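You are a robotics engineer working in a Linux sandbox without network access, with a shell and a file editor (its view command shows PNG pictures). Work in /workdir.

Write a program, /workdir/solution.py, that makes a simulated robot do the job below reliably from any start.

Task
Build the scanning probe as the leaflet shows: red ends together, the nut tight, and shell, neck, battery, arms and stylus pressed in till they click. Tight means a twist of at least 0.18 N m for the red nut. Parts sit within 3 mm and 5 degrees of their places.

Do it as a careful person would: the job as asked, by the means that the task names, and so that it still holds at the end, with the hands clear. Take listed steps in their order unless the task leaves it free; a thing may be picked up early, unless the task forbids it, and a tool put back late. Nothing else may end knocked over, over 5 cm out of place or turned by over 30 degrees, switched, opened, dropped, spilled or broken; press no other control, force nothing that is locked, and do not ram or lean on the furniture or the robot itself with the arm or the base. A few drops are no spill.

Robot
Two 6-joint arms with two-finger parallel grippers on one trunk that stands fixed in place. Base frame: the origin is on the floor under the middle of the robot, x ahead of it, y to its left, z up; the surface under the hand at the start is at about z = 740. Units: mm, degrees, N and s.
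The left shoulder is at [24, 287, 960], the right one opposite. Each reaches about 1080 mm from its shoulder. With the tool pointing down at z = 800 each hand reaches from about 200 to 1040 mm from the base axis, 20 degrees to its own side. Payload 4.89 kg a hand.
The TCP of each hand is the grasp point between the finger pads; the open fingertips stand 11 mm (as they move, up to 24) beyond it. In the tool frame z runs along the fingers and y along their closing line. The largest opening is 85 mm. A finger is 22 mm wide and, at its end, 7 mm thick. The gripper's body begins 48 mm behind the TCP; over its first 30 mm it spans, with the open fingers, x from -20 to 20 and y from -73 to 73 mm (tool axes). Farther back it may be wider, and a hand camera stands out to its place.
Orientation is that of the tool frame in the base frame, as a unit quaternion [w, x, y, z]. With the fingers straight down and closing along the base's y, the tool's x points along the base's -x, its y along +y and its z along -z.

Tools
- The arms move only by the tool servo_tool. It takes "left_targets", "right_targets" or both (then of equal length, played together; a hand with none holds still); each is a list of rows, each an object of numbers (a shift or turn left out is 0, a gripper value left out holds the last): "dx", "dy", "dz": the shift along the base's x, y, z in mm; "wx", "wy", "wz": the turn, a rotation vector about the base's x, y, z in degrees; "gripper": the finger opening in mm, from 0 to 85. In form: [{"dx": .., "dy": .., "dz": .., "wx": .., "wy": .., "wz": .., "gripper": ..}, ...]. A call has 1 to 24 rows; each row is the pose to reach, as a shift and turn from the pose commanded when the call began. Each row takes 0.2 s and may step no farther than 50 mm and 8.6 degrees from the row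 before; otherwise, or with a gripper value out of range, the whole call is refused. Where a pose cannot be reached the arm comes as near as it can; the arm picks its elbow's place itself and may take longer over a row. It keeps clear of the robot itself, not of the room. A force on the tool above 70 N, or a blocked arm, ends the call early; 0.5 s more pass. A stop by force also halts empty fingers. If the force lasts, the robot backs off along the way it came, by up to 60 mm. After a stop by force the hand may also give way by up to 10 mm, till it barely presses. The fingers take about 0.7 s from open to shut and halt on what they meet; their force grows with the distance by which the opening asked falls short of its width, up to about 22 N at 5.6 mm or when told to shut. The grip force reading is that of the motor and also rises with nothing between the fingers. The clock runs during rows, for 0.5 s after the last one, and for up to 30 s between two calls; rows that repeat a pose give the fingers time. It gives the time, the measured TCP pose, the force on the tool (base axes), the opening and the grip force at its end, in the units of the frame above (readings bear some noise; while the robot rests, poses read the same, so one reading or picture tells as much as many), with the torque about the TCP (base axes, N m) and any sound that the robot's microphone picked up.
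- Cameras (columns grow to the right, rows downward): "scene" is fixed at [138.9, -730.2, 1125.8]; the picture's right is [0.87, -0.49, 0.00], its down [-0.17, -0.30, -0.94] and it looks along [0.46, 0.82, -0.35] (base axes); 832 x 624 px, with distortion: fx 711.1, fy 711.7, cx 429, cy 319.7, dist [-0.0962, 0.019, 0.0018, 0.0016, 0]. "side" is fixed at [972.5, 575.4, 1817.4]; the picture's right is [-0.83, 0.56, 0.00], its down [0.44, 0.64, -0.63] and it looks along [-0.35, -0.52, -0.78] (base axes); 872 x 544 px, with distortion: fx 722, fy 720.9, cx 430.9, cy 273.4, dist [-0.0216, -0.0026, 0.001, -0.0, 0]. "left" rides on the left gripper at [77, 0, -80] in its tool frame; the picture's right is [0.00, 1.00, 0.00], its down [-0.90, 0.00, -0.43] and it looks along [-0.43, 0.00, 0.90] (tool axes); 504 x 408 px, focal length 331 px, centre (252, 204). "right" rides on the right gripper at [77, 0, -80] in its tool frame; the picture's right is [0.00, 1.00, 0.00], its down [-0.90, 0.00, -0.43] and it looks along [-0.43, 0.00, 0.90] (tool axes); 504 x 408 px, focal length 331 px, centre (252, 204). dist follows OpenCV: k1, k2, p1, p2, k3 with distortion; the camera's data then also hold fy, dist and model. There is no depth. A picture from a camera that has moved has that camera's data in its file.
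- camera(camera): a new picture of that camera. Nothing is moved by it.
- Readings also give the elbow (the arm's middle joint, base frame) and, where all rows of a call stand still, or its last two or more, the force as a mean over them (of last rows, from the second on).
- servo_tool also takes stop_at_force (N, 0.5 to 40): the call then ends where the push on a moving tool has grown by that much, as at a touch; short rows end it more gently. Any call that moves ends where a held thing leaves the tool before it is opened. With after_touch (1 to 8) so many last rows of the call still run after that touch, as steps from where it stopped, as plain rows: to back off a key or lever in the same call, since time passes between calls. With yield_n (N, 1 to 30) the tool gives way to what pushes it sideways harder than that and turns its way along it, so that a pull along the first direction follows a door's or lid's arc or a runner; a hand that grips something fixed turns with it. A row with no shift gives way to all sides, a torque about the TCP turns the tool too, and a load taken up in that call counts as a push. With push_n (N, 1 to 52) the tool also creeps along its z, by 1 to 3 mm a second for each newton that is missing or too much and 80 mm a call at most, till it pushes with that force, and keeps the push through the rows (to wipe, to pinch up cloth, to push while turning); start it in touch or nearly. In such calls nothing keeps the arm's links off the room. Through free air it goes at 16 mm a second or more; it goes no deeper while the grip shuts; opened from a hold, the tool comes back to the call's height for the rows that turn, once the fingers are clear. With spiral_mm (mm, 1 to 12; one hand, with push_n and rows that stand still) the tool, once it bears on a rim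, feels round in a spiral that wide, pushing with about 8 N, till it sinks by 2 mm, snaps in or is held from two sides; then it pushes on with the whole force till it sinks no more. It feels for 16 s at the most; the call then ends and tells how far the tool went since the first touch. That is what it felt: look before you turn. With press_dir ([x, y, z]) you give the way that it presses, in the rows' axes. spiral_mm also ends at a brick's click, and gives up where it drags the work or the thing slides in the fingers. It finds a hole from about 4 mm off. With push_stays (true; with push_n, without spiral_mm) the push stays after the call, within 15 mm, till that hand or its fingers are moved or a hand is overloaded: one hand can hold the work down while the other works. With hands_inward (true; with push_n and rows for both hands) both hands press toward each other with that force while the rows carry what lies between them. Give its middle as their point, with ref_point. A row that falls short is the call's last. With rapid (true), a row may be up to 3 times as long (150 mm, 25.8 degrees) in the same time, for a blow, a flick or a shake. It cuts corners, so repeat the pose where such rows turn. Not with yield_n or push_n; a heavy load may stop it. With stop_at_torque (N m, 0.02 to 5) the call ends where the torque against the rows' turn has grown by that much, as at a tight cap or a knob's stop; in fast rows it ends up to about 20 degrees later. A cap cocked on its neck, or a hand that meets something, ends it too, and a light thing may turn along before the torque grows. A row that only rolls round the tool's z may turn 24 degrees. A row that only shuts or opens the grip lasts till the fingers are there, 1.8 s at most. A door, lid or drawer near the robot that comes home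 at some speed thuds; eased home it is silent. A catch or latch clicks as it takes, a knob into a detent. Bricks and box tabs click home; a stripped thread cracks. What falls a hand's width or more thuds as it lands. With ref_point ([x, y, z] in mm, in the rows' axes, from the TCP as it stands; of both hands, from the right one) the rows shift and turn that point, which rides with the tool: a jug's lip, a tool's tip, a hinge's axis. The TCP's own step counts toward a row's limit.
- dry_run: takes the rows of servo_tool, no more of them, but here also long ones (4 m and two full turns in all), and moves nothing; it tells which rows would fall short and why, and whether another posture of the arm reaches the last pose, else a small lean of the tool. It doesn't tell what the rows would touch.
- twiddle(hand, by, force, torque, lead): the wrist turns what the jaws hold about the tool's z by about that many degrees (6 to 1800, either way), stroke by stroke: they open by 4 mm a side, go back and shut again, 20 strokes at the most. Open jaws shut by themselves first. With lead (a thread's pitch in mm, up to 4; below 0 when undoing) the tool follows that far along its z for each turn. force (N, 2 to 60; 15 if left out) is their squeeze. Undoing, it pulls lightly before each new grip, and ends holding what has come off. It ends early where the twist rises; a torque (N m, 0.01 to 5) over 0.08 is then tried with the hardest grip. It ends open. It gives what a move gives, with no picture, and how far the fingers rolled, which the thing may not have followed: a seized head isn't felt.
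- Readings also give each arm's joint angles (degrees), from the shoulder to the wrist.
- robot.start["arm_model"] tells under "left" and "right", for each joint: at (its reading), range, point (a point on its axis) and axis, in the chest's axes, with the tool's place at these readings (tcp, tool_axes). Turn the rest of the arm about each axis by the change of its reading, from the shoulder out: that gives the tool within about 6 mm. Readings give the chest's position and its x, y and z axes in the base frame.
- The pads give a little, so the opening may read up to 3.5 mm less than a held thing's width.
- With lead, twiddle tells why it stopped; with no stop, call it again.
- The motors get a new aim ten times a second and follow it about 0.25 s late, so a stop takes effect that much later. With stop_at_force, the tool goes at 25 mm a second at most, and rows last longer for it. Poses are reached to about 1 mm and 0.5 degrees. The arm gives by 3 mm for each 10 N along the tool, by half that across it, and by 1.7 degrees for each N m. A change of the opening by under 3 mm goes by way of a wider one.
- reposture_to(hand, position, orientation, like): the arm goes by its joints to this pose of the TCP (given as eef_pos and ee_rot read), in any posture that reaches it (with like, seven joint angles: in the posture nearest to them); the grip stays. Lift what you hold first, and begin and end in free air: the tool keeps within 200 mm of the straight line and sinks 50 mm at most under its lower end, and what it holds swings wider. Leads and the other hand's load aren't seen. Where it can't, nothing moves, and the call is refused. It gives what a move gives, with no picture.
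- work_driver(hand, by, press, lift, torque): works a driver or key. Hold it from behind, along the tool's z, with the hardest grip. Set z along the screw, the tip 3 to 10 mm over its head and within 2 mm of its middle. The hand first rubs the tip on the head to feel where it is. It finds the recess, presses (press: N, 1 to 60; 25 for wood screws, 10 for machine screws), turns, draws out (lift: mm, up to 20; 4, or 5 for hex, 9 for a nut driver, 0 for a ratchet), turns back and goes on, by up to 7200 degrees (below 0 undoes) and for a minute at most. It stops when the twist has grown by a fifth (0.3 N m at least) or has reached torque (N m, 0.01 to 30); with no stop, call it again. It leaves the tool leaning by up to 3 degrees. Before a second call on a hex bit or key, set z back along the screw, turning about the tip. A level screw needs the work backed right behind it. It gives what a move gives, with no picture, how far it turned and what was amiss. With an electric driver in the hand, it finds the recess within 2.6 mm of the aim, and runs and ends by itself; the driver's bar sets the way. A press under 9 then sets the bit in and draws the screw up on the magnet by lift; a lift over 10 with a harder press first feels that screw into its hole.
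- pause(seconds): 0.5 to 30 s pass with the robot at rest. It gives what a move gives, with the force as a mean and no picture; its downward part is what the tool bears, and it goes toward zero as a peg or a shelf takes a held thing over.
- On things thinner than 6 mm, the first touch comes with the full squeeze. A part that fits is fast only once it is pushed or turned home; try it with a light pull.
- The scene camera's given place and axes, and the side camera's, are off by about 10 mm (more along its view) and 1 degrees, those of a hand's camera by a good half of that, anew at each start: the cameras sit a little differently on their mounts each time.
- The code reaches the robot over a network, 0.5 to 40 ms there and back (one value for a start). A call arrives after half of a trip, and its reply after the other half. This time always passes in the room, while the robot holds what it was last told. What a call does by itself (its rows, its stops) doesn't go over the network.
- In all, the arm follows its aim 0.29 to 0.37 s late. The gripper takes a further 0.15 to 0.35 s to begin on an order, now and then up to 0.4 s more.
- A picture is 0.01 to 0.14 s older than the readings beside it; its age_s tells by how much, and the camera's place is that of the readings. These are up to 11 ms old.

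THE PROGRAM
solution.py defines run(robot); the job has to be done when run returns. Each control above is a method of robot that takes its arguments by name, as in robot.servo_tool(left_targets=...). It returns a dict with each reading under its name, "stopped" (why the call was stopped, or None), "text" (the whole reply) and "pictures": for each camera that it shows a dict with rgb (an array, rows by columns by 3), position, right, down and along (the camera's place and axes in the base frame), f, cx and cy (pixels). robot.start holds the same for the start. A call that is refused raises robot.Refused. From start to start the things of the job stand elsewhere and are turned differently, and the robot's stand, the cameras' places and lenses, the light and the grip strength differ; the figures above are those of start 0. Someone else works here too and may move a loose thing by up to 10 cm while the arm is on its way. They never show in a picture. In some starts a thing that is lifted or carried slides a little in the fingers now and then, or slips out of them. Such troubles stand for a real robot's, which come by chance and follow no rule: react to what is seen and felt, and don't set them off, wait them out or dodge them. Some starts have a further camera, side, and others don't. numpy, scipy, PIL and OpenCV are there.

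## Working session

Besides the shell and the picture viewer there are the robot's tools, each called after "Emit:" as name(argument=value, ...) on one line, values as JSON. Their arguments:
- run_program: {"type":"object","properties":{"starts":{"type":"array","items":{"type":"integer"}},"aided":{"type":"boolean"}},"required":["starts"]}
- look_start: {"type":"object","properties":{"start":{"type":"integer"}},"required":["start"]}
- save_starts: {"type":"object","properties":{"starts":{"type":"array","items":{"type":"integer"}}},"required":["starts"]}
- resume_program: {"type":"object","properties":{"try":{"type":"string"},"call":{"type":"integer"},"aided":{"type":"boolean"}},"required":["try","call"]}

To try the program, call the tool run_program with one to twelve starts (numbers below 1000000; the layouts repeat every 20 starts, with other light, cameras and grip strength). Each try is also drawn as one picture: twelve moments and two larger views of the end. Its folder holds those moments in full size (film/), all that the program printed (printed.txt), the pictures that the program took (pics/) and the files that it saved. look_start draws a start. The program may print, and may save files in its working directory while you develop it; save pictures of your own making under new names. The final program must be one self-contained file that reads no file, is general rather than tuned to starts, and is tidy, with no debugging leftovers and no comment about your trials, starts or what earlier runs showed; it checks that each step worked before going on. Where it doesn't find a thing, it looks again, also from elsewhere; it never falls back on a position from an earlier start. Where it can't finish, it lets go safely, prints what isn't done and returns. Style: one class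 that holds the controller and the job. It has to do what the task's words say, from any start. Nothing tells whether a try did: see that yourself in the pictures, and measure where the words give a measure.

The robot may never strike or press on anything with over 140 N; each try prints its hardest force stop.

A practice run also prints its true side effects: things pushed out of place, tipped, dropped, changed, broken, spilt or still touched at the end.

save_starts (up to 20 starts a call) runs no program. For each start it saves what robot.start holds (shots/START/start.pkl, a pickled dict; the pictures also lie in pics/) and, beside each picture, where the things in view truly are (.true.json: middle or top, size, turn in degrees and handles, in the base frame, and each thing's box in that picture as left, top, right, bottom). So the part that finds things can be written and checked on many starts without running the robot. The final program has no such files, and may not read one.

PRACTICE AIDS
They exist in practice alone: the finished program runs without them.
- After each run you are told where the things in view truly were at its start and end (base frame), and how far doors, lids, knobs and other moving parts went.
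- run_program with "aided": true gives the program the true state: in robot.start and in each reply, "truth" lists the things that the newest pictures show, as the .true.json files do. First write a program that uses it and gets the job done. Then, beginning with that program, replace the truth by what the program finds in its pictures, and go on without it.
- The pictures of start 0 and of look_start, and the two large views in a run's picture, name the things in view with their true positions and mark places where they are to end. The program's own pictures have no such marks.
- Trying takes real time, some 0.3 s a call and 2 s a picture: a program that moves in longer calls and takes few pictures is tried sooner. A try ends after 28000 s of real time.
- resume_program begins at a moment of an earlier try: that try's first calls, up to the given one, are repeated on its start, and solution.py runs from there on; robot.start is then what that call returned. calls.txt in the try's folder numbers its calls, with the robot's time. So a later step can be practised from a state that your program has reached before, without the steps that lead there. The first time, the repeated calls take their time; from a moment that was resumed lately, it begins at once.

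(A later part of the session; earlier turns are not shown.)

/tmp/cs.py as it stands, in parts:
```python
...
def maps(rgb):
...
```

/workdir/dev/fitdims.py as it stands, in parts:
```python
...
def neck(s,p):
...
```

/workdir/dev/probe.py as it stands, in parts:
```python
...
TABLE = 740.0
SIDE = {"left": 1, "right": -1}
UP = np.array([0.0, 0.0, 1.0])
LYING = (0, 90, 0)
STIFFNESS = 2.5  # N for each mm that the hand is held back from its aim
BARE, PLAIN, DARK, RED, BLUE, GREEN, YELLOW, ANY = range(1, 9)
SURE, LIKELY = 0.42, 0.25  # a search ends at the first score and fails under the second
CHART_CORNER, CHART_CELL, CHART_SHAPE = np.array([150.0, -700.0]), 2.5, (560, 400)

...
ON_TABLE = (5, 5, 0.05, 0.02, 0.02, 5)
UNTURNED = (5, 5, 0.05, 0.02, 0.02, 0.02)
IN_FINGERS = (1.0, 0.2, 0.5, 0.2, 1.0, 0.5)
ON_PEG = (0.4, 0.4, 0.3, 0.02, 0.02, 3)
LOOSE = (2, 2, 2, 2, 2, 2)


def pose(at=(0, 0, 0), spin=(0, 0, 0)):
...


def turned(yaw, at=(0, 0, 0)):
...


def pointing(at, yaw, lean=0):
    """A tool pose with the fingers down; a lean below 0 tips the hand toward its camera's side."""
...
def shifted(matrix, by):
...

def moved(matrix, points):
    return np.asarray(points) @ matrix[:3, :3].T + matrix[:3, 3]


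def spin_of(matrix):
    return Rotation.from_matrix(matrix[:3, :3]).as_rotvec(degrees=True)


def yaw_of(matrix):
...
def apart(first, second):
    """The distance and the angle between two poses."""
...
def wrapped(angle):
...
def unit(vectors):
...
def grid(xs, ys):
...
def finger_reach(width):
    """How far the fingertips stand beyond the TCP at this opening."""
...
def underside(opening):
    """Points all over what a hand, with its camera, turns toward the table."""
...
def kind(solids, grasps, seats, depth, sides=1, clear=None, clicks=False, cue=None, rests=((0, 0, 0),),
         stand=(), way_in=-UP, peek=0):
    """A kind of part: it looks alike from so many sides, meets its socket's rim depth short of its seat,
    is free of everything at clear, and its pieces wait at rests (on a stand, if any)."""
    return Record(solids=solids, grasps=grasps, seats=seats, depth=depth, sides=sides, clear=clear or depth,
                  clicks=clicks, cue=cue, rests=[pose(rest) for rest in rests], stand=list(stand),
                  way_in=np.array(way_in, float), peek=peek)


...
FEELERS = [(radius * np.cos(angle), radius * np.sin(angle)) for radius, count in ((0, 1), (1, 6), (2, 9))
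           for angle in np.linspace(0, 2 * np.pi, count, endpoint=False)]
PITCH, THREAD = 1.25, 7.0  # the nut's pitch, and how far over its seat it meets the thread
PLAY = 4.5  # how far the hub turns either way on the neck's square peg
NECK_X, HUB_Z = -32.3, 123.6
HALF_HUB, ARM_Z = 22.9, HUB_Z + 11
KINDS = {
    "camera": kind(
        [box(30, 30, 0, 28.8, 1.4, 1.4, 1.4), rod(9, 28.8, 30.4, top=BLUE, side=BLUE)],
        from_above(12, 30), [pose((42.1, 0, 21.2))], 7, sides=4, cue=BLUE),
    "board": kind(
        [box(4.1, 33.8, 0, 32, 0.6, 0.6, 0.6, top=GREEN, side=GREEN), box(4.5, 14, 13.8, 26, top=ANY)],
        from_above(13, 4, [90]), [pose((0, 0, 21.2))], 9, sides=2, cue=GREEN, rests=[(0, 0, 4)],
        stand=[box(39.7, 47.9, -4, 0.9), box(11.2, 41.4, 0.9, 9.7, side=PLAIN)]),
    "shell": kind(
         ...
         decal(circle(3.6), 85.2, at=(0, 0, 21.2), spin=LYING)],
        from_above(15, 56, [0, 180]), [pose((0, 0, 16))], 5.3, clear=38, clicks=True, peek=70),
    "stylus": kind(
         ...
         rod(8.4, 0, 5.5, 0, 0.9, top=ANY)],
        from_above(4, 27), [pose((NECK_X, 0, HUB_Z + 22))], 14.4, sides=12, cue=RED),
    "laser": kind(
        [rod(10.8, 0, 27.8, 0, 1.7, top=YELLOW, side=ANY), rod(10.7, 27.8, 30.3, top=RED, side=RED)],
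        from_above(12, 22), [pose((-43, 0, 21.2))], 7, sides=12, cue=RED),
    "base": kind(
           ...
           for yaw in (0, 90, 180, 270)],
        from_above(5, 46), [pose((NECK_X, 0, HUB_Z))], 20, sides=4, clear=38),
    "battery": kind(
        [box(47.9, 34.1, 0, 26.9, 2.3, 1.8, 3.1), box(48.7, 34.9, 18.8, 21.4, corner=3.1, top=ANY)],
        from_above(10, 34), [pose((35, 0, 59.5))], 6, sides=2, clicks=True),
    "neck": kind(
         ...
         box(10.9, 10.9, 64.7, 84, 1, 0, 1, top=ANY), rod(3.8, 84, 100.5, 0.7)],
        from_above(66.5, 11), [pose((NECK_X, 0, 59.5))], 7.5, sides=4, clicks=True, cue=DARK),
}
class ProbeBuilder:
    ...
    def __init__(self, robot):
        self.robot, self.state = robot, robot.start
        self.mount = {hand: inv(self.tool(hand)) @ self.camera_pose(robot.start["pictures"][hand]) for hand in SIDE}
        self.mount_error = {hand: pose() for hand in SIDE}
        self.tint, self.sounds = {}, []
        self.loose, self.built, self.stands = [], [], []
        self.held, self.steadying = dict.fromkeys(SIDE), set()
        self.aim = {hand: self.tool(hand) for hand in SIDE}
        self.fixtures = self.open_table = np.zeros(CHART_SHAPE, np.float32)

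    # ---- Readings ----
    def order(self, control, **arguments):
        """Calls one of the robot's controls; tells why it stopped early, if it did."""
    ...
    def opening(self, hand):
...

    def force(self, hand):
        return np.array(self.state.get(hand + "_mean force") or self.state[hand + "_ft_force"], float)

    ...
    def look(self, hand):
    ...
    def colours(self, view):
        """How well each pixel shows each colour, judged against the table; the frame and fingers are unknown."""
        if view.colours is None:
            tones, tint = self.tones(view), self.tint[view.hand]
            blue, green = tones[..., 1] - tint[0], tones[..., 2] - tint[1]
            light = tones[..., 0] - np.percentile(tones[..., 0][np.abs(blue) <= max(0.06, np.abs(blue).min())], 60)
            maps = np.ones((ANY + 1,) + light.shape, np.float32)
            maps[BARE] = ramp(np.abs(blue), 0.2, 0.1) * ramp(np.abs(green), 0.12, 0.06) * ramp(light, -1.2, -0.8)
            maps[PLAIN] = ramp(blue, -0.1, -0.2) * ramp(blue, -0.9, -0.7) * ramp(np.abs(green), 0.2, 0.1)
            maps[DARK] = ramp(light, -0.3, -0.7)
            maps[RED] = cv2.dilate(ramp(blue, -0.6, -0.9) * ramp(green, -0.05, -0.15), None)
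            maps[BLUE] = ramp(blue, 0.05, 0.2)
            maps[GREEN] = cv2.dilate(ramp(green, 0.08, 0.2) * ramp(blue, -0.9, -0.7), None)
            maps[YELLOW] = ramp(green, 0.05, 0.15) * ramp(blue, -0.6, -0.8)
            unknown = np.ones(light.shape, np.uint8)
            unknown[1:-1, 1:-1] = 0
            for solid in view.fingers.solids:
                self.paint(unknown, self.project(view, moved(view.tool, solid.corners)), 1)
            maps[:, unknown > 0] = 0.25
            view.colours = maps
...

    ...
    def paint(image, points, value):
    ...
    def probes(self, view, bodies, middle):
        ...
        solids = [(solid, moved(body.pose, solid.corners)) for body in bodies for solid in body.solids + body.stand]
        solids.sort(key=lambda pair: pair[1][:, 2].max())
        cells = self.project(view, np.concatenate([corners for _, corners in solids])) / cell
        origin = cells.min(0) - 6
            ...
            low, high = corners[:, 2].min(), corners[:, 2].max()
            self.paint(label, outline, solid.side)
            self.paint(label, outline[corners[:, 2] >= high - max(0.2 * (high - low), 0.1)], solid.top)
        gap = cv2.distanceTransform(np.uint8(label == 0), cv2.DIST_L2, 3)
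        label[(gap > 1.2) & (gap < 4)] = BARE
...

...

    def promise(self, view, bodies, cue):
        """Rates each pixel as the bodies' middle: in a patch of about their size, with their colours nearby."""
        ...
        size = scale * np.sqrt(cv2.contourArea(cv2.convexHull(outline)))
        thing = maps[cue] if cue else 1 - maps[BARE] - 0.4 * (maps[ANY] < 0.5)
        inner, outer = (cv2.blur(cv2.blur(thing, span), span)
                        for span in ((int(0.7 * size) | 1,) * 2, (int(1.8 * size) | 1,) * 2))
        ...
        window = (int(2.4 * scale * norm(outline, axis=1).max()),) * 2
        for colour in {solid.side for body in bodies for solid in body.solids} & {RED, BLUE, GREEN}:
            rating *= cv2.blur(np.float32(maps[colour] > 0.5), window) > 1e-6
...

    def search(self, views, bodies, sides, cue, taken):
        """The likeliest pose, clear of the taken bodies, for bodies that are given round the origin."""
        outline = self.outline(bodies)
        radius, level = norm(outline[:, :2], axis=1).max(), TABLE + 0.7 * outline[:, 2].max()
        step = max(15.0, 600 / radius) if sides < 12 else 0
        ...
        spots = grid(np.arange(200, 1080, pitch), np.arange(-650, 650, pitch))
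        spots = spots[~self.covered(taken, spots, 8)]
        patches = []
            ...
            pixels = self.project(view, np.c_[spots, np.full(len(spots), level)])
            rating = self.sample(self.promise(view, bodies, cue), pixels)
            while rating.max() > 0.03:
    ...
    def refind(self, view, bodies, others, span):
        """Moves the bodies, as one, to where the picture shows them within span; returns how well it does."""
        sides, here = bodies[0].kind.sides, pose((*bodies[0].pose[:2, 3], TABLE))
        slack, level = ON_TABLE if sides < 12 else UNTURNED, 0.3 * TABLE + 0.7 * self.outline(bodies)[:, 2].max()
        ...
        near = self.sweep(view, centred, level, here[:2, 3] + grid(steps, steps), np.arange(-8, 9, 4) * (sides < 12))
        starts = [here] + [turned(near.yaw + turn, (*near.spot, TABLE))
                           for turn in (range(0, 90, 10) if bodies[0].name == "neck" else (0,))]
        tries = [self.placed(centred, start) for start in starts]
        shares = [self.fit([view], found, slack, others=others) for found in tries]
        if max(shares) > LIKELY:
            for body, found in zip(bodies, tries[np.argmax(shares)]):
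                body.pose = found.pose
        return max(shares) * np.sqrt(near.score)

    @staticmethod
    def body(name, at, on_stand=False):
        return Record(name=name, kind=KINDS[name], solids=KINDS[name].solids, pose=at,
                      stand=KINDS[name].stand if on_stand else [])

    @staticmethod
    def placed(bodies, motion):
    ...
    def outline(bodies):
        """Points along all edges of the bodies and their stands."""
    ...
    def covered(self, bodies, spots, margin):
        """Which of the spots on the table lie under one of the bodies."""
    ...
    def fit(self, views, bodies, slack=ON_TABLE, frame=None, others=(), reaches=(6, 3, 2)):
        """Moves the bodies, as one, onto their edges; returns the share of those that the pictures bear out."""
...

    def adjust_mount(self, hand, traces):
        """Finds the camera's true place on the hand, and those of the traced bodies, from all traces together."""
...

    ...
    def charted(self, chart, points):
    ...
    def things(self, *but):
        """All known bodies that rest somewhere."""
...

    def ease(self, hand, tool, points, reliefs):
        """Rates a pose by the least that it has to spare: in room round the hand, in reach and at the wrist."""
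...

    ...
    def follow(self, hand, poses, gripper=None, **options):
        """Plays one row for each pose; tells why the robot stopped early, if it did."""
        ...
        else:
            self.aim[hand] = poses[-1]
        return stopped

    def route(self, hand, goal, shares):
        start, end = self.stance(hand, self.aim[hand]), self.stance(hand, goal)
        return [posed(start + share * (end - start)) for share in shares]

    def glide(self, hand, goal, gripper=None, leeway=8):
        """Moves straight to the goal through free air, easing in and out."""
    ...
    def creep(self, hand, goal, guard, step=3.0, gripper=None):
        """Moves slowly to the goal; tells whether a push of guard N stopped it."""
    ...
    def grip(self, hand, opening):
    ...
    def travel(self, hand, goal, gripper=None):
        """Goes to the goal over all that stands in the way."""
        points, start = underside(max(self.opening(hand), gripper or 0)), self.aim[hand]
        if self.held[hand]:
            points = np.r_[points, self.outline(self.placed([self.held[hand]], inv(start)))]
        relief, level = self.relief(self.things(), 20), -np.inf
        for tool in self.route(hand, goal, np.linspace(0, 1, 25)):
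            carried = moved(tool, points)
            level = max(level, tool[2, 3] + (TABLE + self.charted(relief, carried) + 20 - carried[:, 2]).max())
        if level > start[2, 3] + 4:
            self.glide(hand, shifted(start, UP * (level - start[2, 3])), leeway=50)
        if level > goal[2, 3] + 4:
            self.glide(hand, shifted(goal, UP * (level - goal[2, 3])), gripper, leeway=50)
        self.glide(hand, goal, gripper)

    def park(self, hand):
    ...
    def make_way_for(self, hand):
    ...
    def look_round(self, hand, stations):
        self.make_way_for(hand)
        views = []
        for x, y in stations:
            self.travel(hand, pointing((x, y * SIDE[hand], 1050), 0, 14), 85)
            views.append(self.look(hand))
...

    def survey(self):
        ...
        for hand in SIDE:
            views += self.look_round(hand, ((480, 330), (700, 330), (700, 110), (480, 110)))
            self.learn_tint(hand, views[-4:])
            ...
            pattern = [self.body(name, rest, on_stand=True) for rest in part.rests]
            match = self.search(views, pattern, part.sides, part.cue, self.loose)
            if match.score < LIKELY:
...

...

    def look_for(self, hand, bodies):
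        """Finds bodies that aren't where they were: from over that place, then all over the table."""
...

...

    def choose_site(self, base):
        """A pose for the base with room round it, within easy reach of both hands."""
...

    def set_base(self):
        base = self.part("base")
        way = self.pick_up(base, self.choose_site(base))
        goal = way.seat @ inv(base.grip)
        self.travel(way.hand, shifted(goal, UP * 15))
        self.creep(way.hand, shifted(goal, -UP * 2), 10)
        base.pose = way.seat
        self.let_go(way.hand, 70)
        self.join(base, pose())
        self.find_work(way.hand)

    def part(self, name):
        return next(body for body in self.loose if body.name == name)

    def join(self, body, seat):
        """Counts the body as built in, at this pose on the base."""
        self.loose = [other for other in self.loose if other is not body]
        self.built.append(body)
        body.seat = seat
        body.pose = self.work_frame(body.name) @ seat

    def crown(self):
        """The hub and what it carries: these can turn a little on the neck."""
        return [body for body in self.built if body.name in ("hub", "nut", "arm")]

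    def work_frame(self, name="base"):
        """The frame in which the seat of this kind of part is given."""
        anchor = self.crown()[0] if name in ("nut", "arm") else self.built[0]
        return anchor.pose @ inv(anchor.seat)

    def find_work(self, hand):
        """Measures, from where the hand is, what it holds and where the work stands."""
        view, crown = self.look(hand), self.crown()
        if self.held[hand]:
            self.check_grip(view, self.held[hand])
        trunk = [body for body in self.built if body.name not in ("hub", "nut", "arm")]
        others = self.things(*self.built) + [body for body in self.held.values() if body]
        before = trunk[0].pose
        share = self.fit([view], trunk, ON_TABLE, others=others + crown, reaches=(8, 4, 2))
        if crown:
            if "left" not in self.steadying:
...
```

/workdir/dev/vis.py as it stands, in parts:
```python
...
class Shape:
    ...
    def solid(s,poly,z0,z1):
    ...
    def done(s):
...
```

```bash
cd /workdir/dev; cp -r src src_v1; python3 - <<'E'
import re
def sub(path, pairs):
    s=open(path).read()
    for a,b in pairs:
        assert s.count(a)==1,(path,a,s.count(a))
        s=s.replace(a,b)
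    open(path,'w').write(s)
sub('src/a_head.py',[
("BARE, PLAIN, DARK, RED, BLUE, GREEN, YELLOW, ANY = range(1, 9)","BARE, TAKEN, PLAIN, DARK, RED, BLUE, GREEN, YELLOW, ANY = range(1, 10)"),
("LYING = (0, 90, 0)\n","LYING, ON_SIDE, UPSIDE_DOWN = (0, 90, 0), (90, 0, 0), (180, 0, 0)\n"),
("""IN_FINGERS = (1.0, 0.2, 0.5, 0.2, 1.0, 0.5)
ON_PEG = (0.4, 0.4, 0.3, 0.02, 0.02, 3)
LOOSE = (2, 2, 2, 2, 2, 2)
""","""UNTOUCHED = (1, 1, 0.05, 0.02, 0.02, 0.15)
IN_FINGERS = (0.8, 0.2, 0.6, 0.2, 1.0, 0.5)
IN_SOCKET = (0.6, 0.6, 0.6, 1, 1, 1.5)
ON_PEG = (0.6, 0.6, 0.2, 0.02, 0.02, 1.5)
"""),
("""def spin_of(matrix):""",'''def about(point, spin):
    """The motion that turns things round this point."""
    return pose(point, spin) @ pose(-np.asarray(point))


def spin_of(matrix):'''),
("""         stand=(), way_in=-UP, peek=0):
    \"\"\"A kind of part: it looks alike from so many sides, meets its socket's rim depth short of its seat,
    is free of everything at clear, and its pieces wait at rests (on a stand, if any).\"\"\"
""","""         stand=(), way_in=-UP, peek=0, falls=()):
    \"\"\"A kind of part: it looks alike from so many sides, meets its socket's rim depth short of its seat,
    is free of everything at clear, waits at rests (on a stand, if any) and can topple by the turns in falls.\"\"\"
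"""),
("way_in=np.array(way_in, float), peek=peek)","way_in=np.array(way_in, float), peek=peek, falls=list(falls))"),
("""PITCH, THREAD = 1.25, 7.0  # the nut's pitch, and how far over its seat it meets the thread
PLAY = 4.5  # how far the hub turns either way on the neck's square peg
""","""PITCH, THREAD = 1.25, 6.5  # the nut's pitch, and how far over its seat it meets the thread
"""),
("7, sides=4, cue=BLUE),","7, sides=4, cue=BLUE, falls=[ON_SIDE, UPSIDE_DOWN]),"),
("side=PLAIN)]),","side=PLAIN)], falls=[LYING]),"),
("5.3, clear=38, clicks=True, peek=70),","5.3, clear=38, clicks=True, peek=70,\n        falls=[ON_SIDE, (-90, 0, 0), (0, -90, 0), UPSIDE_DOWN]),"),
("14.4, sides=12, cue=RED),","14.4, sides=12, cue=RED,\n        falls=[ON_SIDE, (48, 0, 0), UPSIDE_DOWN]),"),
("7, sides=12, cue=RED),","7, sides=12, cue=RED, falls=[ON_SIDE, UPSIDE_DOWN]),"),
("20, sides=4, clear=38),","20, sides=4, clear=38, falls=[ON_SIDE]),"),
("6, sides=2, clicks=True),","6, sides=2, clicks=True, falls=[ON_SIDE, LYING, UPSIDE_DOWN]),"),
("7.5, sides=4, clicks=True, cue=DARK),","7.5, sides=4, clicks=True, cue=DARK, falls=[ON_SIDE]),"),
])
sub('src/c_class.py',[
('''    def force(self, hand):''','''    def clicks(self):
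        """How many catches have been heard to take and not to give way again."""
        return self.sounds.count("snap") - self.sounds.count("pop")

    def force(self, hand):'''),
])
sub('src/b_see.py',[
("            maps[PLAIN] =","            maps[TAKEN] = 1 - maps[BARE]\n            maps[PLAIN] ="),
("""        solids.sort(key=lambda pair: pair[1][:, 2].max())
""","""        upright = self.upright(bodies[0])
        solids.sort(key=lambda pair: pair[1][:, 2].max() if upright else -norm(pair[1].mean(0) - view.camera[:3, 3]))
"""),
("""            self.paint(label, outline, solid.side)
            self.paint(label, outline[corners[:, 2] >= high - max(0.2 * (high - low), 0.1)], solid.top)
""","""            top = solid.top if upright else TAKEN if solid.side == ANY else solid.side
            self.paint(label, outline, solid.side)
            self.paint(label, outline[corners[:, 2] >= high - max(0.2 * (high - low), 0.1)], top)
"""),
("""    def promise(self, view, bodies, cue):""","""    def promise(self, view, bodies):"""),
("""        thing = maps[cue] if cue else 1 - maps[BARE] - 0.4 * (maps[ANY] < 0.5)
""","""        upright, cue = self.upright(bodies[0]), bodies[0].kind.cue
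        thing = maps[cue if cue and upright else TAKEN]
"""),
("""        for colour in {solid.side for body in bodies for solid in body.solids} & {RED, BLUE, GREEN}:""",
"""        for colour in {solid.side for body in bodies for solid in body.solids if upright} & {RED, BLUE, GREEN}:"""),
("""    def search(self, views, bodies, sides, cue, taken):""","""    def search(self, views, bodies, taken):"""),
("""        outline = self.outline(bodies)
        radius, level""","""        outline, sides = self.outline(bodies), self.sides(bodies[0])
        radius, level"""),
("spots = spots[~self.covered(taken, spots, 8)]","spots = spots[~self.covered(taken, spots, 8) & (self.charted(self.open_table, spots) > 0)]"),
("self.promise(view, bodies, cue)","self.promise(view, bodies)"),
("""        sides, here = bodies[0].kind.sides, pose""","""        sides, here = self.sides(bodies[0]), pose"""),
("""        starts = [here] + [turned(near.yaw + turn, (*near.spot, TABLE))
                           for turn in (range(0, 90, 10) if bodies[0].name == "neck" else (0,))]
        tries = [self.placed(centred, start) for start in starts]
        shares = [self.fit([view], found, slack, others=others) for found in tries]
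        if max(shares) > LIKELY:
            for body, found in zip(bodies, tries[np.argmax(shares)]):
                body.pose = found.pose
        return max(shares) * np.sqrt(near.score)
""","""        turns = range(0, 90, 10) if (bodies[0].name, sides) == ("neck", 4) else (0,)
        motions = [turned(near.yaw + turn, (*near.spot, TABLE)) @ inv(here) for turn in turns]
        return self.fit_best(view, bodies, motions, slack, others, favour=1) * np.sqrt(near.score)
"""),
("""                      stand=KINDS[name].stand if on_stand else [])
""","""                      stand=KINDS[name].stand if on_stand else [], astray=False)

    @staticmethod
    def upright(body):
        return body.pose[2, 2] > 0.9

    @staticmethod
    def sides(body):
        \"\"\"From how many sides the body looks alike as it lies.\"\"\"
        return body.kind.sides if abs(body.pose[2, 2]) > 0.9 else 1

    @staticmethod
    def resting(body, turn):
        \"\"\"The pose in which the body, turned like this, rests with its middle over the origin.\"\"\"
        corners = moved(turn, np.concatenate([solid.corners for solid in body.solids]))
        return shifted(turn, -(corners.min(0) + np.ptp(corners, axis=0) * (0.5, 0.5, 0)))
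"""),
("""    def adjust_mount(self, hand, traces):""",'''    def fit_best(self, view, bodies, motions, slack, others=(), frame=None, favour=1.15):
        """Fits the bodies from where they are, which is favoured, and after each motion; keeps the best fit."""
        tries = [self.placed(bodies, motion) for motion in [pose()] + motions]
        shares = [self.fit([view], found, slack, frame, others) for found in tries]
        best = np.argmax([favour * shares[0]] + shares[1:])
        if shares[best] > LIKELY:
            for body, found in zip(bodies, tries[best]):
                body.pose = found.pose
        return shares[best]

    def adjust_mount(self, hand, traces):'''),
])
sub('src/c_class.py',[("        self.fixtures = self.open_table = np.zeros(CHART_SHAPE, np.float32)\n","        self.fixtures, self.open_table = np.zeros(CHART_SHAPE, np.float32), np.ones(CHART_SHAPE)\n")])
sub('src/d_move.py',[
("""            self.aim[hand] = poses[-1]
        return stopped
""","""            self.aim[hand] = poses[-1]
        body = self.held[hand]
        if body:
            body.pose = tool @ body.grip
            if self.opening(hand) < body.width - 2.5 or "left the tool" in (stopped or ""):
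                raise RuntimeError(f"the {body.name} has slipped")
        return stopped
"""),
("""    def ease(self, hand, tool, points, reliefs):""",'''    def reliefs(self, *but):
        """Charts of all that is in the way of a hand, with ever wider margins."""
        others = [other for other in self.things(*but) if not any(other.solids is body.stand for body in but)]
        return [self.relief(others, margin) for margin in (0, 5, 10, 15, 20)]

    def ease(self, hand, tool, points, reliefs):'''),
("""        \"\"\"Goes to the goal over all that stands in the way.\"\"\"
        points, start = underside(max(self.opening(hand), gripper or 0)), self.aim[hand]
        if self.held[hand]:
            points = np.r_[points, self.outline(self.placed([self.held[hand]], inv(start)))]
        relief, level = self.relief(self.things(), 20), -np.inf
        for tool in self.route(hand, goal, np.linspace(0, 1, 25)):
            carried = moved(tool, points)
            level = max(level, tool[2, 3] + (TABLE + self.charted(relief, carried) + 20 - carried[:, 2]).max())
        if level > start[2, 3] + 4:
            self.glide(hand, shifted(start, UP * (level - start[2, 3])), leeway=50)
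        if level > goal[2, 3] + 4:
            self.glide(hand, shifted(goal, UP * (level - goal[2, 3])), gripper, leeway=50)
        self.glide(hand, goal, gripper)
""","""        \"\"\"Goes to the goal over all that stands in the way; a load is kept low for as long as it can be.\"\"\"
        load = self.held[hand]
        gripper = None if load else gripper
        points = underside(max(self.opening(hand), gripper or 0))
        if load:
            points = np.r_[points, self.outline([self.body(load.name, load.grip)])]
        relief, tools = self.relief(self.things(), 20), self.route(hand, goal, np.linspace(0, 1, 31))
        carried = np.array([moved(tool, points) - UP * tool[2, 3] for tool in tools])
        levels = np.maximum.accumulate((TABLE + 20 + self.charted(relief, carried) - carried[..., 2]).max(1))
        gains = [norm(tool[:2, 3] - tools[0][:2, 3]) * (max(levels[-1], goal[2, 3]) - level)
                 for tool, level in zip(tools, levels)]
        legs = [(goal, levels[-1])]
        if load and max(gains) > 4000:
            legs.insert(0, (at_level(tools[np.argmax(gains)], TABLE), levels[np.argmax(gains)]))
        for end, level in legs:
            if level > self.aim[hand][2, 3] + 4:
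                self.glide(hand, at_level(self.aim[hand], level), leeway=50)
            if level > end[2, 3] + 4:
                self.glide(hand, at_level(end, level), gripper, leeway=50)
        self.glide(hand, goal, gripper)
"""),
])
sub('src/a_head.py',[("def moved(matrix, points):","def at_level(matrix, level):\n    return shifted(matrix, UP * (level - matrix[2, 3]))\n\n\ndef moved(matrix, points):")])

s=open('src/e_job.py').read()
head=s[:s.index("    def look_for(self, hand, bodies):")]
head=head.replace("self.search(views, pattern, part.sides, part.cue, self.loose)","self.search(views, pattern, self.loose)")
site=s[s.index("    def choose_site(self, base):"):s.index("    def set_base(self):")]
new=head+'''    def look_for(self, bodies):
        """Finds a part or the work when it isn't where it was: from over that place, then all over the table."""
        first, others = bodies[0], self.things(*bodies)
        patterns = [self.placed(bodies, inv(turned(yaw_of(first.pose), (*first.pose[:2, 3], TABLE))))]
        if not any(first is body for body in self.built) and not first.stand:
            patterns = [[self.body(first.name, self.resting(first, pose(spin=spin)))]
                        for spin in [(0, 0, 0)] + first.kind.falls]
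        x, y = np.clip(first.pose[:2, 3], (400, -420), (700, 420))
        hands = sorted(SIDE, key=lambda hand: norm(self.tool(hand)[:2, 3] - (x, y)))
        for hand, stations in [(hands[0], [(x, y * SIDE[hands[0]])])] + [(hand, STATIONS) for hand in hands]:
            views = self.look_round(hand, stations)
            match = max((self.search(views, pattern, others) for pattern in patterns), key=lambda match: match.score)
            if match.score > LIKELY:
                for body, found in zip(bodies, match.bodies):
                    body.pose, body.astray = found.pose, False
                return
        raise RuntimeError(f"the {first.name} can't be found")

    # ---- Picking up and setting down ----

    def plan(self, body, seat):
        """The easiest way to take the body to its seat: a hand, a grasp, and a pose of the body at either end."""
        turns = [turned(360 * side / body.kind.sides) for side in range(body.kind.sides)]
        reliefs, ways = self.reliefs(body), []
        for hand in ("right",) if body.kind.way_in[0] else SIDE:
            for grasp in body.kind.grasps:
                grasp = self.off_table(grasp, [body.pose])
                points, rated = underside(grasp.width + 14), []
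                for end in (body.pose, seat):
                    eases = [self.ease(hand, end @ turn @ grasp.pose, points, reliefs) for turn in turns]
                    rated.append((max(eases), end @ turns[np.argmax(eases)]))
                (pick_ease, rest), (seat_ease, goal) = rated
                ways.append(Record(hand=hand, grasp=grasp, rest=rest, seat=goal, open=pick_ease > 0,
                                   ease=min(pick_ease, seat_ease) + 0.2 * (pick_ease + seat_ease)))
        return max(ways, key=lambda way: way.ease)

    def plan_rescue(self, body):
        """The best way to take up a body that lies badly, and to tip it toward upright by up to a quarter turn."""
        bulk = max((solid.corners for solid in body.solids), key=lambda corners: np.ptp(corners, axis=0).prod())
        middle = moved(body.pose, bulk.min(0) + np.ptp(bulk, axis=0) / 2)
        middle[2] = max(middle[2], moved(body.pose, bulk)[:, 2].max() - 35)
        tilt, reliefs, ways = np.degrees(np.arccos(np.clip(body.pose[2, 2], 0, 1))), self.reliefs(body), []
        for axis, width in zip(np.r_[body.pose[:3, :3].T, -body.pose[:3, :3].T], np.tile(np.ptp(bulk, axis=0), 2)):
            for turn in (0, tilt) if abs(axis[2]) < 0.2 and width < 60 else ():
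                lie = self.resting(body, pose(spin=axis * turn) @ body.pose)
                tool = pointing(middle, np.degrees(np.arctan2(-axis[0], axis[1])), -0.3 * turn)
                grasp = Record(pose=inv(body.pose) @ tool @ pose((0, 0, 6 - finger_reach(width))), width=width)
                grasp = self.off_table(grasp, [body.pose, shifted(lie, UP * TABLE)])
                gain = 2 * lie[2, 2] + lie[2, 0] / 2 + turn / 90
                for hand in SIDE:
                    ease = self.ease(hand, body.pose @ grasp.pose, underside(width + 14), reliefs)
                    ways.append(Record(hand=hand, grasp=grasp, rest=body.pose, lie=lie,
                                       ease=ease + 30 * gain + 200 * (ease > 0)))
        return max(ways, key=lambda way: way.ease)

    @staticmethod
    def off_table(grasp, rests):
        """The grasp, drawn back as far as the fingertips need to clear the table at these poses of the body."""
        corners, back = [(side * 12, 0, finger_reach(grasp.width)) for side in (1, -1)], 0
        for tool in (rest @ grasp.pose for rest in rests):
            back = max(back, (TABLE + 0.3 - moved(tool, corners)[:, 2].min()) / -tool[2, 2])
        return Record(pose=grasp.pose @ pose((0, 0, -back)), width=grasp.width)

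    def over(self, tool, bodies, gap):
        """The tool pose raised till its fingertips are this far over the bodies."""
        return at_level(tool, self.outline(bodies)[:, 2].max() + gap + 15)

    def pick_up(self, body, seat):
        """Takes the body, measuring it from just above first; returns the way that it is to be carried."""
        for _ in range(10):
            if body.astray:
                self.look_for([body])
            way = self.plan(body, seat) if self.upright(body) else None
            rescue = not (way and way.open)
            way = self.plan_rescue(body) if rescue else way
            hand, body.pose = way.hand, way.rest
            self.make_way_for(hand)
            self.travel(hand, self.over(body.pose @ way.grasp.pose, [body], 25), 85)
            body.astray = self.refind(self.look(hand), [body], self.things(body), 12) < LIKELY
            if body.astray or (np.array(apart(way.rest, body.pose)) > (12, 10)).any():
                continue
            if self.take(hand, body, way.grasp):
                if not rescue:
                    return way
                self.set_down(hand, self.free_place(hand, way.lie))
        raise RuntimeError(f"the {body.name} can't be picked up")

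    def take(self, hand, body, grasp):
        """Goes down round the body, grips it and lifts it a little; tells whether that worked."""
        goal = body.pose @ grasp.pose
        above = self.over(goal, [body], 12)
        self.glide(hand, above, grasp.width + 14)
        if not self.creep(hand, goal, 8, step=5):
            self.grip(hand, 0)
            if -3.5 < self.opening(hand) - grasp.width < 2 + grasp.width / 10:
                miss = inv(self.tool(hand)) @ goal
                body.grip = pose(miss[:3, 3] * (1, 0, 1), spin_of(miss) * (0, 1, 0)) @ inv(grasp.pose)
                self.held[hand], body.width = body, self.opening(hand)
                if body.stand:
                    self.stands.append(Record(name="stand", pose=body.pose, solids=body.stand, stand=[]))
                    body.stand = []
                self.creep(hand, shifted(goal, UP * 15), 15, step=5)
                return True
            self.grip(hand, grasp.width + 14)
        self.glide(hand, at_level(self.tool(hand), above[2, 3] + 15))
        return False

    def check_grip(self, view, body):
        """Measures how the body sits in the fingers; it may have slid down or tilted."""
        body.pose = view.tool @ body.grip
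        pinch = moved(view.tool, (0, 0, finger_reach(body.width) - 6))
        slides = [shifted(about(pinch, view.tool[:3, 1] * tilt), -UP * slide)
                  for slide in (0, 2.5, 5, 7.5, 10) for tilt in (0, -5, 5)]
        self.fit_best(view, [body], slides[1:], IN_FINGERS, frame=view.tool)
        body.grip = inv(view.tool) @ body.pose

    def free_place(self, hand, lie):
        """A pose like lie for the held body, on bare table near the hand and within easy reach of both hands."""
        body, spots = self.held[hand], grid(np.arange(340, 760, 15), np.arange(-360, 360, 15))
        radius = norm(self.outline([self.body(body.name, lie)])[:, :2], axis=1).max()
        spare = [cKDTree(self.outline(self.things())[:, :2]).query(spots)[0], self.charted(self.open_table, spots)]
        spare += [norm(spots - other.pose[:2, 3], axis=1) - 110 for other in self.built[:1]]
        for side in SIDE.values():
            out = norm(spots - (60, 420 * side), axis=1)
            spare += [out - 300, 900 - out]
        ratings = np.minimum(np.min(spare, 0) - radius, 60) - norm(spots - body.pose[:2, 3], axis=1) / 12
        reliefs, points, places = self.reliefs(), underside(body.width + 14), []
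        tall = self.relief(self.things(), 140)
        for index in np.argsort(-ratings)[:120:6]:
            for yaw in range(0, 360, 20):
                place = turned(yaw, (*spots[index], TABLE)) @ lie
                tool = place @ inv(body.grip)
                wrist = moved(tool, (0, 0, -242))
                outward = unit(wrist[:2] - (60, 420 * SIDE[hand])) @ tool[:2, 2]
                eases = [self.ease(hand, tool, points, reliefs), wrist[2] - TABLE - 50 - self.charted(tall, wrist),
                         wrist[2] - TABLE - 80 - 120 * outward]
                if body.kind.way_in[0]:
                    eases.append(self.ease("right", shifted(place @ body.kind.grasps[0].pose, UP * 8), points, reliefs))
                places.append((min(eases) + ratings[index] / 4, place))
        return max(places, key=lambda place: place[0])[1]

    def set_down(self, hand, place):
        body = self.held[hand]
        goal = place @ inv(body.grip)
        self.travel(hand, shifted(goal, UP * 15))
        self.creep(hand, shifted(goal, -UP), 6, step=2)
        self.let_go(hand, 70)
        body.pose = place

    def let_go(self, hand, rise):
        """Opens the hand and draws it back."""
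        self.held[hand] = None
        self.steadying.discard(hand)
        self.grip(hand, self.opening(hand) + 12)
        self.glide(hand, self.aim[hand] @ pose((0, 0, -rise)))

    # ---- Keeping track of the work ----

    def part(self, name):
        return next(body for body in self.loose if body.name == name)

    def join(self, body, seat):
        """Counts the body as built in, at this pose on the base."""
        self.loose = [other for other in self.loose if other is not body]
        self.built.append(body)
        body.seat = seat
        body.pose = self.work_frame(body.name) @ seat

    def crown(self):
        """The hub and what it carries: these can turn a little on the neck."""
        return [body for body in self.built if body.name in ("hub", "nut", "arm")]

    def work_frame(self, name="base"):
        """The frame in which the seat of this kind of part is given."""
        anchor = self.crown()[0] if name in ("nut", "arm") else self.built[0]
        return anchor.pose @ inv(anchor.seat)

    def twist(self):
        """How far the hub is turned out of line with the base."""
        return yaw_of(inv(self.work_frame()) @ self.work_frame("arm")) if self.crown() else 0

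    def find_work(self, hand, slack=ON_TABLE):
        """Measures, from where the hand is, what it holds and where the work stands."""
        view, crown, twist = self.look(hand), self.crown(), self.twist()
        if self.held[hand]:
            self.check_grip(view, self.held[hand])
        trunk = [body for body in self.built if body.name not in ("hub", "nut", "arm")]
        others = self.things(*self.built) + [body for body in self.held.values() if body]
        share = self.fit_best(view, trunk, [], slack, others + crown)
        if share < 0.55 and slack is ON_TABLE:
            copies = self.placed(trunk, pose())
            self.refind(view, copies, others + crown, 15)
            share = self.fit_best(view, trunk, [copies[0].pose @ inv(trunk[0].pose)], slack, others + crown)
        if crown:
            motion = self.work_frame() @ crown[0].seat @ turned(twist) @ inv(crown[0].pose)
            for body in crown:
                body.pose = motion @ body.pose
            self.fit_best(view, crown, [], ON_PEG, others + trunk)
        if share < LIKELY:
            self.built[0].astray = True
            raise RuntimeError("the probe isn't where it was")
        return view

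    def proud(self, view, body):
        """How far the picture shows a built-in body to stand out of its seat; infinite if it isn't there."""
        copy, place = self.placed([body], pose()), self.work_frame(body.name) @ body.seat
        outward = -place[:3, :3] @ body.kind.way_in
        motions = [pose(outward * step) for step in (-3, 3, 6, 9)]
        share = self.fit_best(view, copy, motions, IN_SOCKET, self.things(body), favour=1.25)
        return (copy[0].pose[:3, 3] - place[:3, 3]) @ outward if share > 0.3 else np.inf

    def hold_work(self, hand, grasp, width, frame="base"):
        """Grips the work at a pose that is given in one of its frames."""
        self.make_way_for(hand)
        self.travel(hand, self.work_frame(frame) @ grasp @ pose((0, 0, -60)), 85)
        self.find_work(hand)
        goal = self.work_frame(frame) @ grasp
        self.glide(hand, goal @ pose((0, 0, -40)), width + 14)
        self.steadying.add(hand)
        if not self.creep(hand, goal, 6, step=5):
            self.grip(hand, 0)
        if abs(self.opening(hand) - width) > 3:
            raise RuntimeError("the probe can't be held")

    def turn_work(self, yaw):
        """Grips the shell near its nose and turns the work on the table till it has this yaw."""
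        grasp = pointing((50, 0, 64), 180)
        for _ in range(4):
            turn = np.clip(wrapped(yaw - yaw_of(self.work_frame())), -100, 100)
            if abs(turn) < 15:
                return
            turns = [turned(turn * (1 - np.cos(angle)) / 2) for angle in np.linspace(0, np.pi, int(abs(turn) / 4.8) + 4)[1:]]
            reliefs, points = self.reliefs(*self.built), underside(70)
            hand = max(SIDE, key=lambda hand: 3 * SIDE[hand] + min(
                self.ease(hand, self.work_frame() @ step @ grasp, points, reliefs) for step in [pose()] + turns))
            self.hold_work(hand, grasp, 56)
            frame, start = self.work_frame(), self.aim[hand]
            self.follow(hand, [frame @ step @ inv(frame) @ start for step in turns])
            for body in self.built:
                body.pose = self.aim[hand] @ inv(start) @ body.pose
            self.let_go(hand, 70)
            self.find_work(hand)
        raise RuntimeError("the probe can't be turned")

    # ---- Putting together ----

'''+site+'''    def set_base(self):
        base = self.part("base")
        way = self.pick_up(base, self.choose_site(base))
        self.set_down(way.hand, way.seat)
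        self.join(base, pose())

    def feel_in(self, hand, goal, way, depth):
        """Tries the socket at the goal, then round about it; returns the hand's free load once past the rim."""
        across, clicks = unit(np.cross(way, goal[:3, 1])), self.clicks()
        for sideways, up in FEELERS:
            aim = shifted(goal, sideways * goal[:3, 1] + up * across)
            self.creep(hand, shifted(aim, -way * (depth + 3)), 6, step=4)
            free = self.force(hand)
            blocked = self.creep(hand, shifted(aim, -way * (depth - 3.5)), 7, step=2)
            if self.clicks() > clicks or not blocked and (free - self.force(hand)) @ way < 4:
                return free
        return None

    def press(self, hand, goal, way, free, clicks):
        """Pushes on toward the goal, harder when it sticks, till the part is home; tells whether it is."""
        limit, force, short = 11 if clicks else 7, 4, np.inf
        while force <= limit:
            before, short = short, (goal[:3, 3] - self.tool(hand)[:3, 3]) @ way
            if self.clicks() >= clicks if clicks else short < 1.2:
                break
            force += 2.3 * (short > before - 0.7)
            push = self.force(hand) - free
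            aside, pushing = (push - (push @ way) * way) / (3 * STIFFNESS), -push @ way
            ahead = (min(force, limit) - pushing) / STIFFNESS + max(short, 0) * (pushing < 2.5)
            self.creep(hand, shifted(self.aim[hand], aside + way * ahead), max(force - pushing, 0) + 3, step=2)
        push = self.force(hand) - free
        self.follow(hand, [shifted(self.aim[hand], (push + (push @ way) * way) / (2 * STIFFNESS))] * 2)
        return self.clicks() >= clicks if clicks else short < self.held[hand].kind.depth - 2.5

    def insert(self, hand, body, seat):
        """Measures the held body and the work in one picture, and puts the body in; tells whether it went home."""
        part, place = body.kind, self.work_frame(body.name) @ seat
        inward = place[:3, :3] @ part.way_in
        self.glide(hand, shifted(place @ inv(body.grip), -inward * (part.clear + 15)) @ pose((0, part.peek, 0)))
        self.find_work(hand, UNTOUCHED if body.name == "stylus" else ON_TABLE)
        place = self.work_frame(body.name) @ seat
        goal, inward = place @ inv(body.grip), place[:3, :3] @ part.way_in
        if part.clear > part.depth:
            self.glide(hand, shifted(goal, -inward * (part.clear + 8)))
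        clicks = part.clicks * (self.clicks() + 1)
        free = self.feel_in(hand, goal, inward, part.depth)
        end = shifted(goal, -inward * THREAD * (body.name == "nut"))
        if free is not None and self.press(hand, end, inward, free, clicks):
            return True
        self.creep(hand, shifted(goal, -inward * (part.clear + 15)), 12, step=5)
        return False

    def install(self, name, seat):
        """Takes a part of this kind to its seat, puts it in and checks that it sits there."""
        body = self.part(name)
        way = self.pick_up(body, self.work_frame(name) @ seat)
        hand, seat = way.hand, inv(self.work_frame(name)) @ way.seat
        inward = way.seat[:3, :3] @ body.kind.way_in
        lead = body.kind.clear + 15 + 90 * body.kind.way_in[0]
        self.travel(hand, shifted(way.seat @ inv(body.grip), -inward * lead) @ pose((0, body.kind.peek, 0)))
        if not any(self.insert(hand, body, seat) for _ in range(3)):
            raise RuntimeError(f"the {name} doesn't go home")
        self.let_go(hand, 60)
        self.join(body, seat)
        rise = THREAD * (name == "nut")
        body.pose = shifted(body.pose, UP * rise)
        if self.proud(self.find_work(hand), body) > rise + 4 and not body.kind.clicks:
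            self.loose.append(self.built.pop())
            raise RuntimeError(f"the {name} doesn't sit in its place")

    def install_level(self, name, seat):
        """Turns the seat toward the right hand, which puts the part in while the left one steadies the hub."""
        self.turn_work(90 - yaw_of(seat))
        facing = 90 * round((-90 - yaw_of(self.work_frame())) / 90)
        if "left" not in self.steadying:
            grasp = turned(facing, (NECK_X, 0, 0)) @ pointing((-22, 0, HUB_Z + 5 + finger_reach(46)), 0)
            self.hold_work("left", grasp, 46, "arm")
        self.install(name, seat)
        if name == "stylus" or any(body.name == "arm" for body in self.loose):
            self.let_go("left", 60)

    def tighten_nut(self):
        """The right hand holds the shell while the left one runs the nut down and makes it tight."""
        nut = self.built[-1]
        self.turn_work(270)
        self.hold_work("right", pointing((48, 0, 52), 180, -35), 56)
        top = pointing(nut.pose[:3, 3] + UP * (4.5 + finger_reach(27)), -20)
        self.travel("left", shifted(top, UP * 45), 41)
        self.creep("left", top, 6, step=5)
        self.steadying.add("left")
        for _ in range(5):
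            stopped = self.order("twiddle", hand="left", by=1800, lead=PITCH, torque=0.26)
            self.aim["left"] = self.tool("left")
            if stopped:
                break
        nut.pose = self.work_frame("nut") @ nut.seat
        self.let_go("left", 60)
        self.let_go("right", 70)
        if "rose to the torque" not in (stopped or "") or self.proud(self.find_work("left"), nut) > 2:
            raise RuntimeError("the nut isn't tight")

    # ---- The job ----

    def free_hands(self):
        """Sets down what the hands still hold, lets go of the work and finds that again if need be."""
        for hand, body in self.held.items():
            if body:
                self.held[hand], body.astray = None, True
                self.grip(hand, 0)
                if self.opening(hand) > 1.5:
                    self.held[hand], body.width = body, self.opening(hand)
                    self.set_down(hand, self.free_place(hand, self.resting(body, body.pose)))
        for hand in list(self.steadying):
            self.let_go(hand, 60)
        if self.built and self.built[0].astray:
            self.look_for(self.built)

    def insist(self, step, *arguments):
        """Carries out a step, and begins it anew after a mishap; tells whether it got done."""
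        for attempt in range(5):
            try:
                if attempt:
                    self.free_hands()
                step(*arguments)
                return True
            except (RuntimeError, self.robot.Refused) as mishap:
                print(f"Mishap: {mishap}.")
        return False

    def withdraw(self):
        self.free_hands()
        for hand in ("right", "left"):
            self.park(hand)

    def build(self):
        steps = [("finding the parts", self.survey), ("the base", self.set_base)]
        steps += [(f"the {name}", self.install, name, KINDS[name].seats[0])
                  for name in ("laser", "board", "camera", "shell", "neck", "battery", "hub", "nut")]
        steps += [("tightening the nut", self.tighten_nut)]
        steps += [(f"the {name}", self.install_level, name, seat) for name in ("arm", "stylus") for seat in KINDS[name].seats]
        while steps and self.insist(*steps[0][1:]):
            steps.pop(0)
        self.insist(self.withdraw)
        print("Not done: " + ", ".join(step[0] for step in steps) + "." if steps else "The probe is built.")
'''
new=new.replace("views += self.look_round(hand, ((480, 330), (700, 330), (700, 110), (480, 110)))","views += self.look_round(hand, STATIONS)")
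new=new.replace("        views = []\n        for hand in SIDE:\n            views += self.look_round","        views, self.loose = [], []\n        for hand in SIDE:\n            views += self.look_round")
open('src/e_job.py','w').write(new)
sub('src/a_head.py',[("CHART_CORNER, CHART_CELL","STATIONS = (480, 330), (700, 330), (700, 110), (480, 110)  # whence each hand looks over its side of the table\nCHART_CORNER, CHART_CELL")])
E
sh mk.sh; python3 -c "import probe"; python3 -m pyflakes probe.py 2>/dev/null; sed -n 1,40p t_find.py; cat truth.py; python3 -c "
import pickle;d=pickle.load(open('/workdir/runs/012_start124/v010.pkl','rb'));print(d['truth'][:3])"
```

```text
import sys,time,pickle; from probe import *; from truth import truth
np.set_printoptions(precision=1,suppress=True,linewidth=200)
def make(s):
    st=pickle.load(open(f'/workdir/shots/{s%20}/start.pkl','rb')); b=ProbeBuilder(Record(start=st)); return b
def load(b,path,h):
    P,l=pickle.load(open(path,'rb')); b.state=l; return b.view_of(h,P)
def tint(b,views):
    for h in SIDE:
        t=np.concatenate([b.tones(v)[::4,::4,1:].reshape(-1,2) for v in views if v.hand==h]); m=np.percentile(t[:,0],70)
        b.tint[h]=np.median(t[np.abs(t[:,0]-m)<0.08],0)
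if __name__=='__main__':
  for s in map(int,sys.argv[1:]):
    b=make(s); views=[load(b,f'/workdir/runs/010_start{s}/s{k}_{h}.pkl',h) for k in range(4) for h in SIDE]; tint(b,views)
    T=truth(s); taken=[]; out=[]; t0=time.time()
    for name,k in KINDS.items():
        m=b.search(views,[b.body(name,r,True) for r in k.rests],k.sides,k.cue,taken)
        if not m.bodies: out.append(name+' NONE!!!'); continue
        taken+=m.bodies; bd=m.bodies[0]
        o=b.outline([b.body(name,pose())]); c=moved(bd.pose,(o.min(0)+o.max(0))/2)
        e,ty=min((norm(p[:2]-c[:2]),y) for a,p,y,_ in T if a==name)
        ty=0 if name in('arm','stylus') else ty
        per=360/k.sides; dy=(yaw_of(bd.pose)-ty+per/2)%per-per/2 if k.sides<12 else 0
        out.append(f"{name[:3]} {m.colour*100:.0f} {m.edges*100:.0f} e{e:.0f} a{dy:.0f}"+('!!!' if e>18 or abs(dy)>8 else ''))
    print(s,'|'.join(out),round(time.time()-t0,1))
import json,glob,numpy as np
SH={'scanner base':'base','laser module':'laser','camera module':'camera','circuit board':'board','target hub':'hub','scanner shell':'shell','scanner neck':'neck','grey battery':'battery','red nut':'nut','probe stylus':'stylus','target arm':'arm','scanner leaflet':'leaflet'}
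def truth(n):
    T={}
    for f in glob.glob(f'/workdir/shots/{n%20}/pics/*.true.json'):
        for t in json.load(open(f))['things']: T[(SH.get(t['name'],'carton'),tuple(t['centre']))]=t
    return [(a,np.array(p),t['yaw'],t['size']) for (a,p),t in sorted(T.items())]
[{'name': 'scanner base', 'centre': [599.0, -40.0, 755.0], 'size': [140.0, 56.0, 30.0], 'yaw': 74.0, 'tilt': 0, 'foot_top_z': [740.0, 770.0]}, {'name': 'laser module', 'centre': [681.0, -18.0, 755.0], 'size': [22.0, 22.0, 30.0], 'yaw': 52.0, 'tilt': 0, 'foot_top_z': [740.0, 770.0]}, {'name': 'camera module', 'centre': [453.0, -116.0, 755.0], 'size': [30.0, 30.0, 30.0], 'yaw': -98.0, 'tilt': 0, 'foot_top_z': [740.0, 770.0]}]
```

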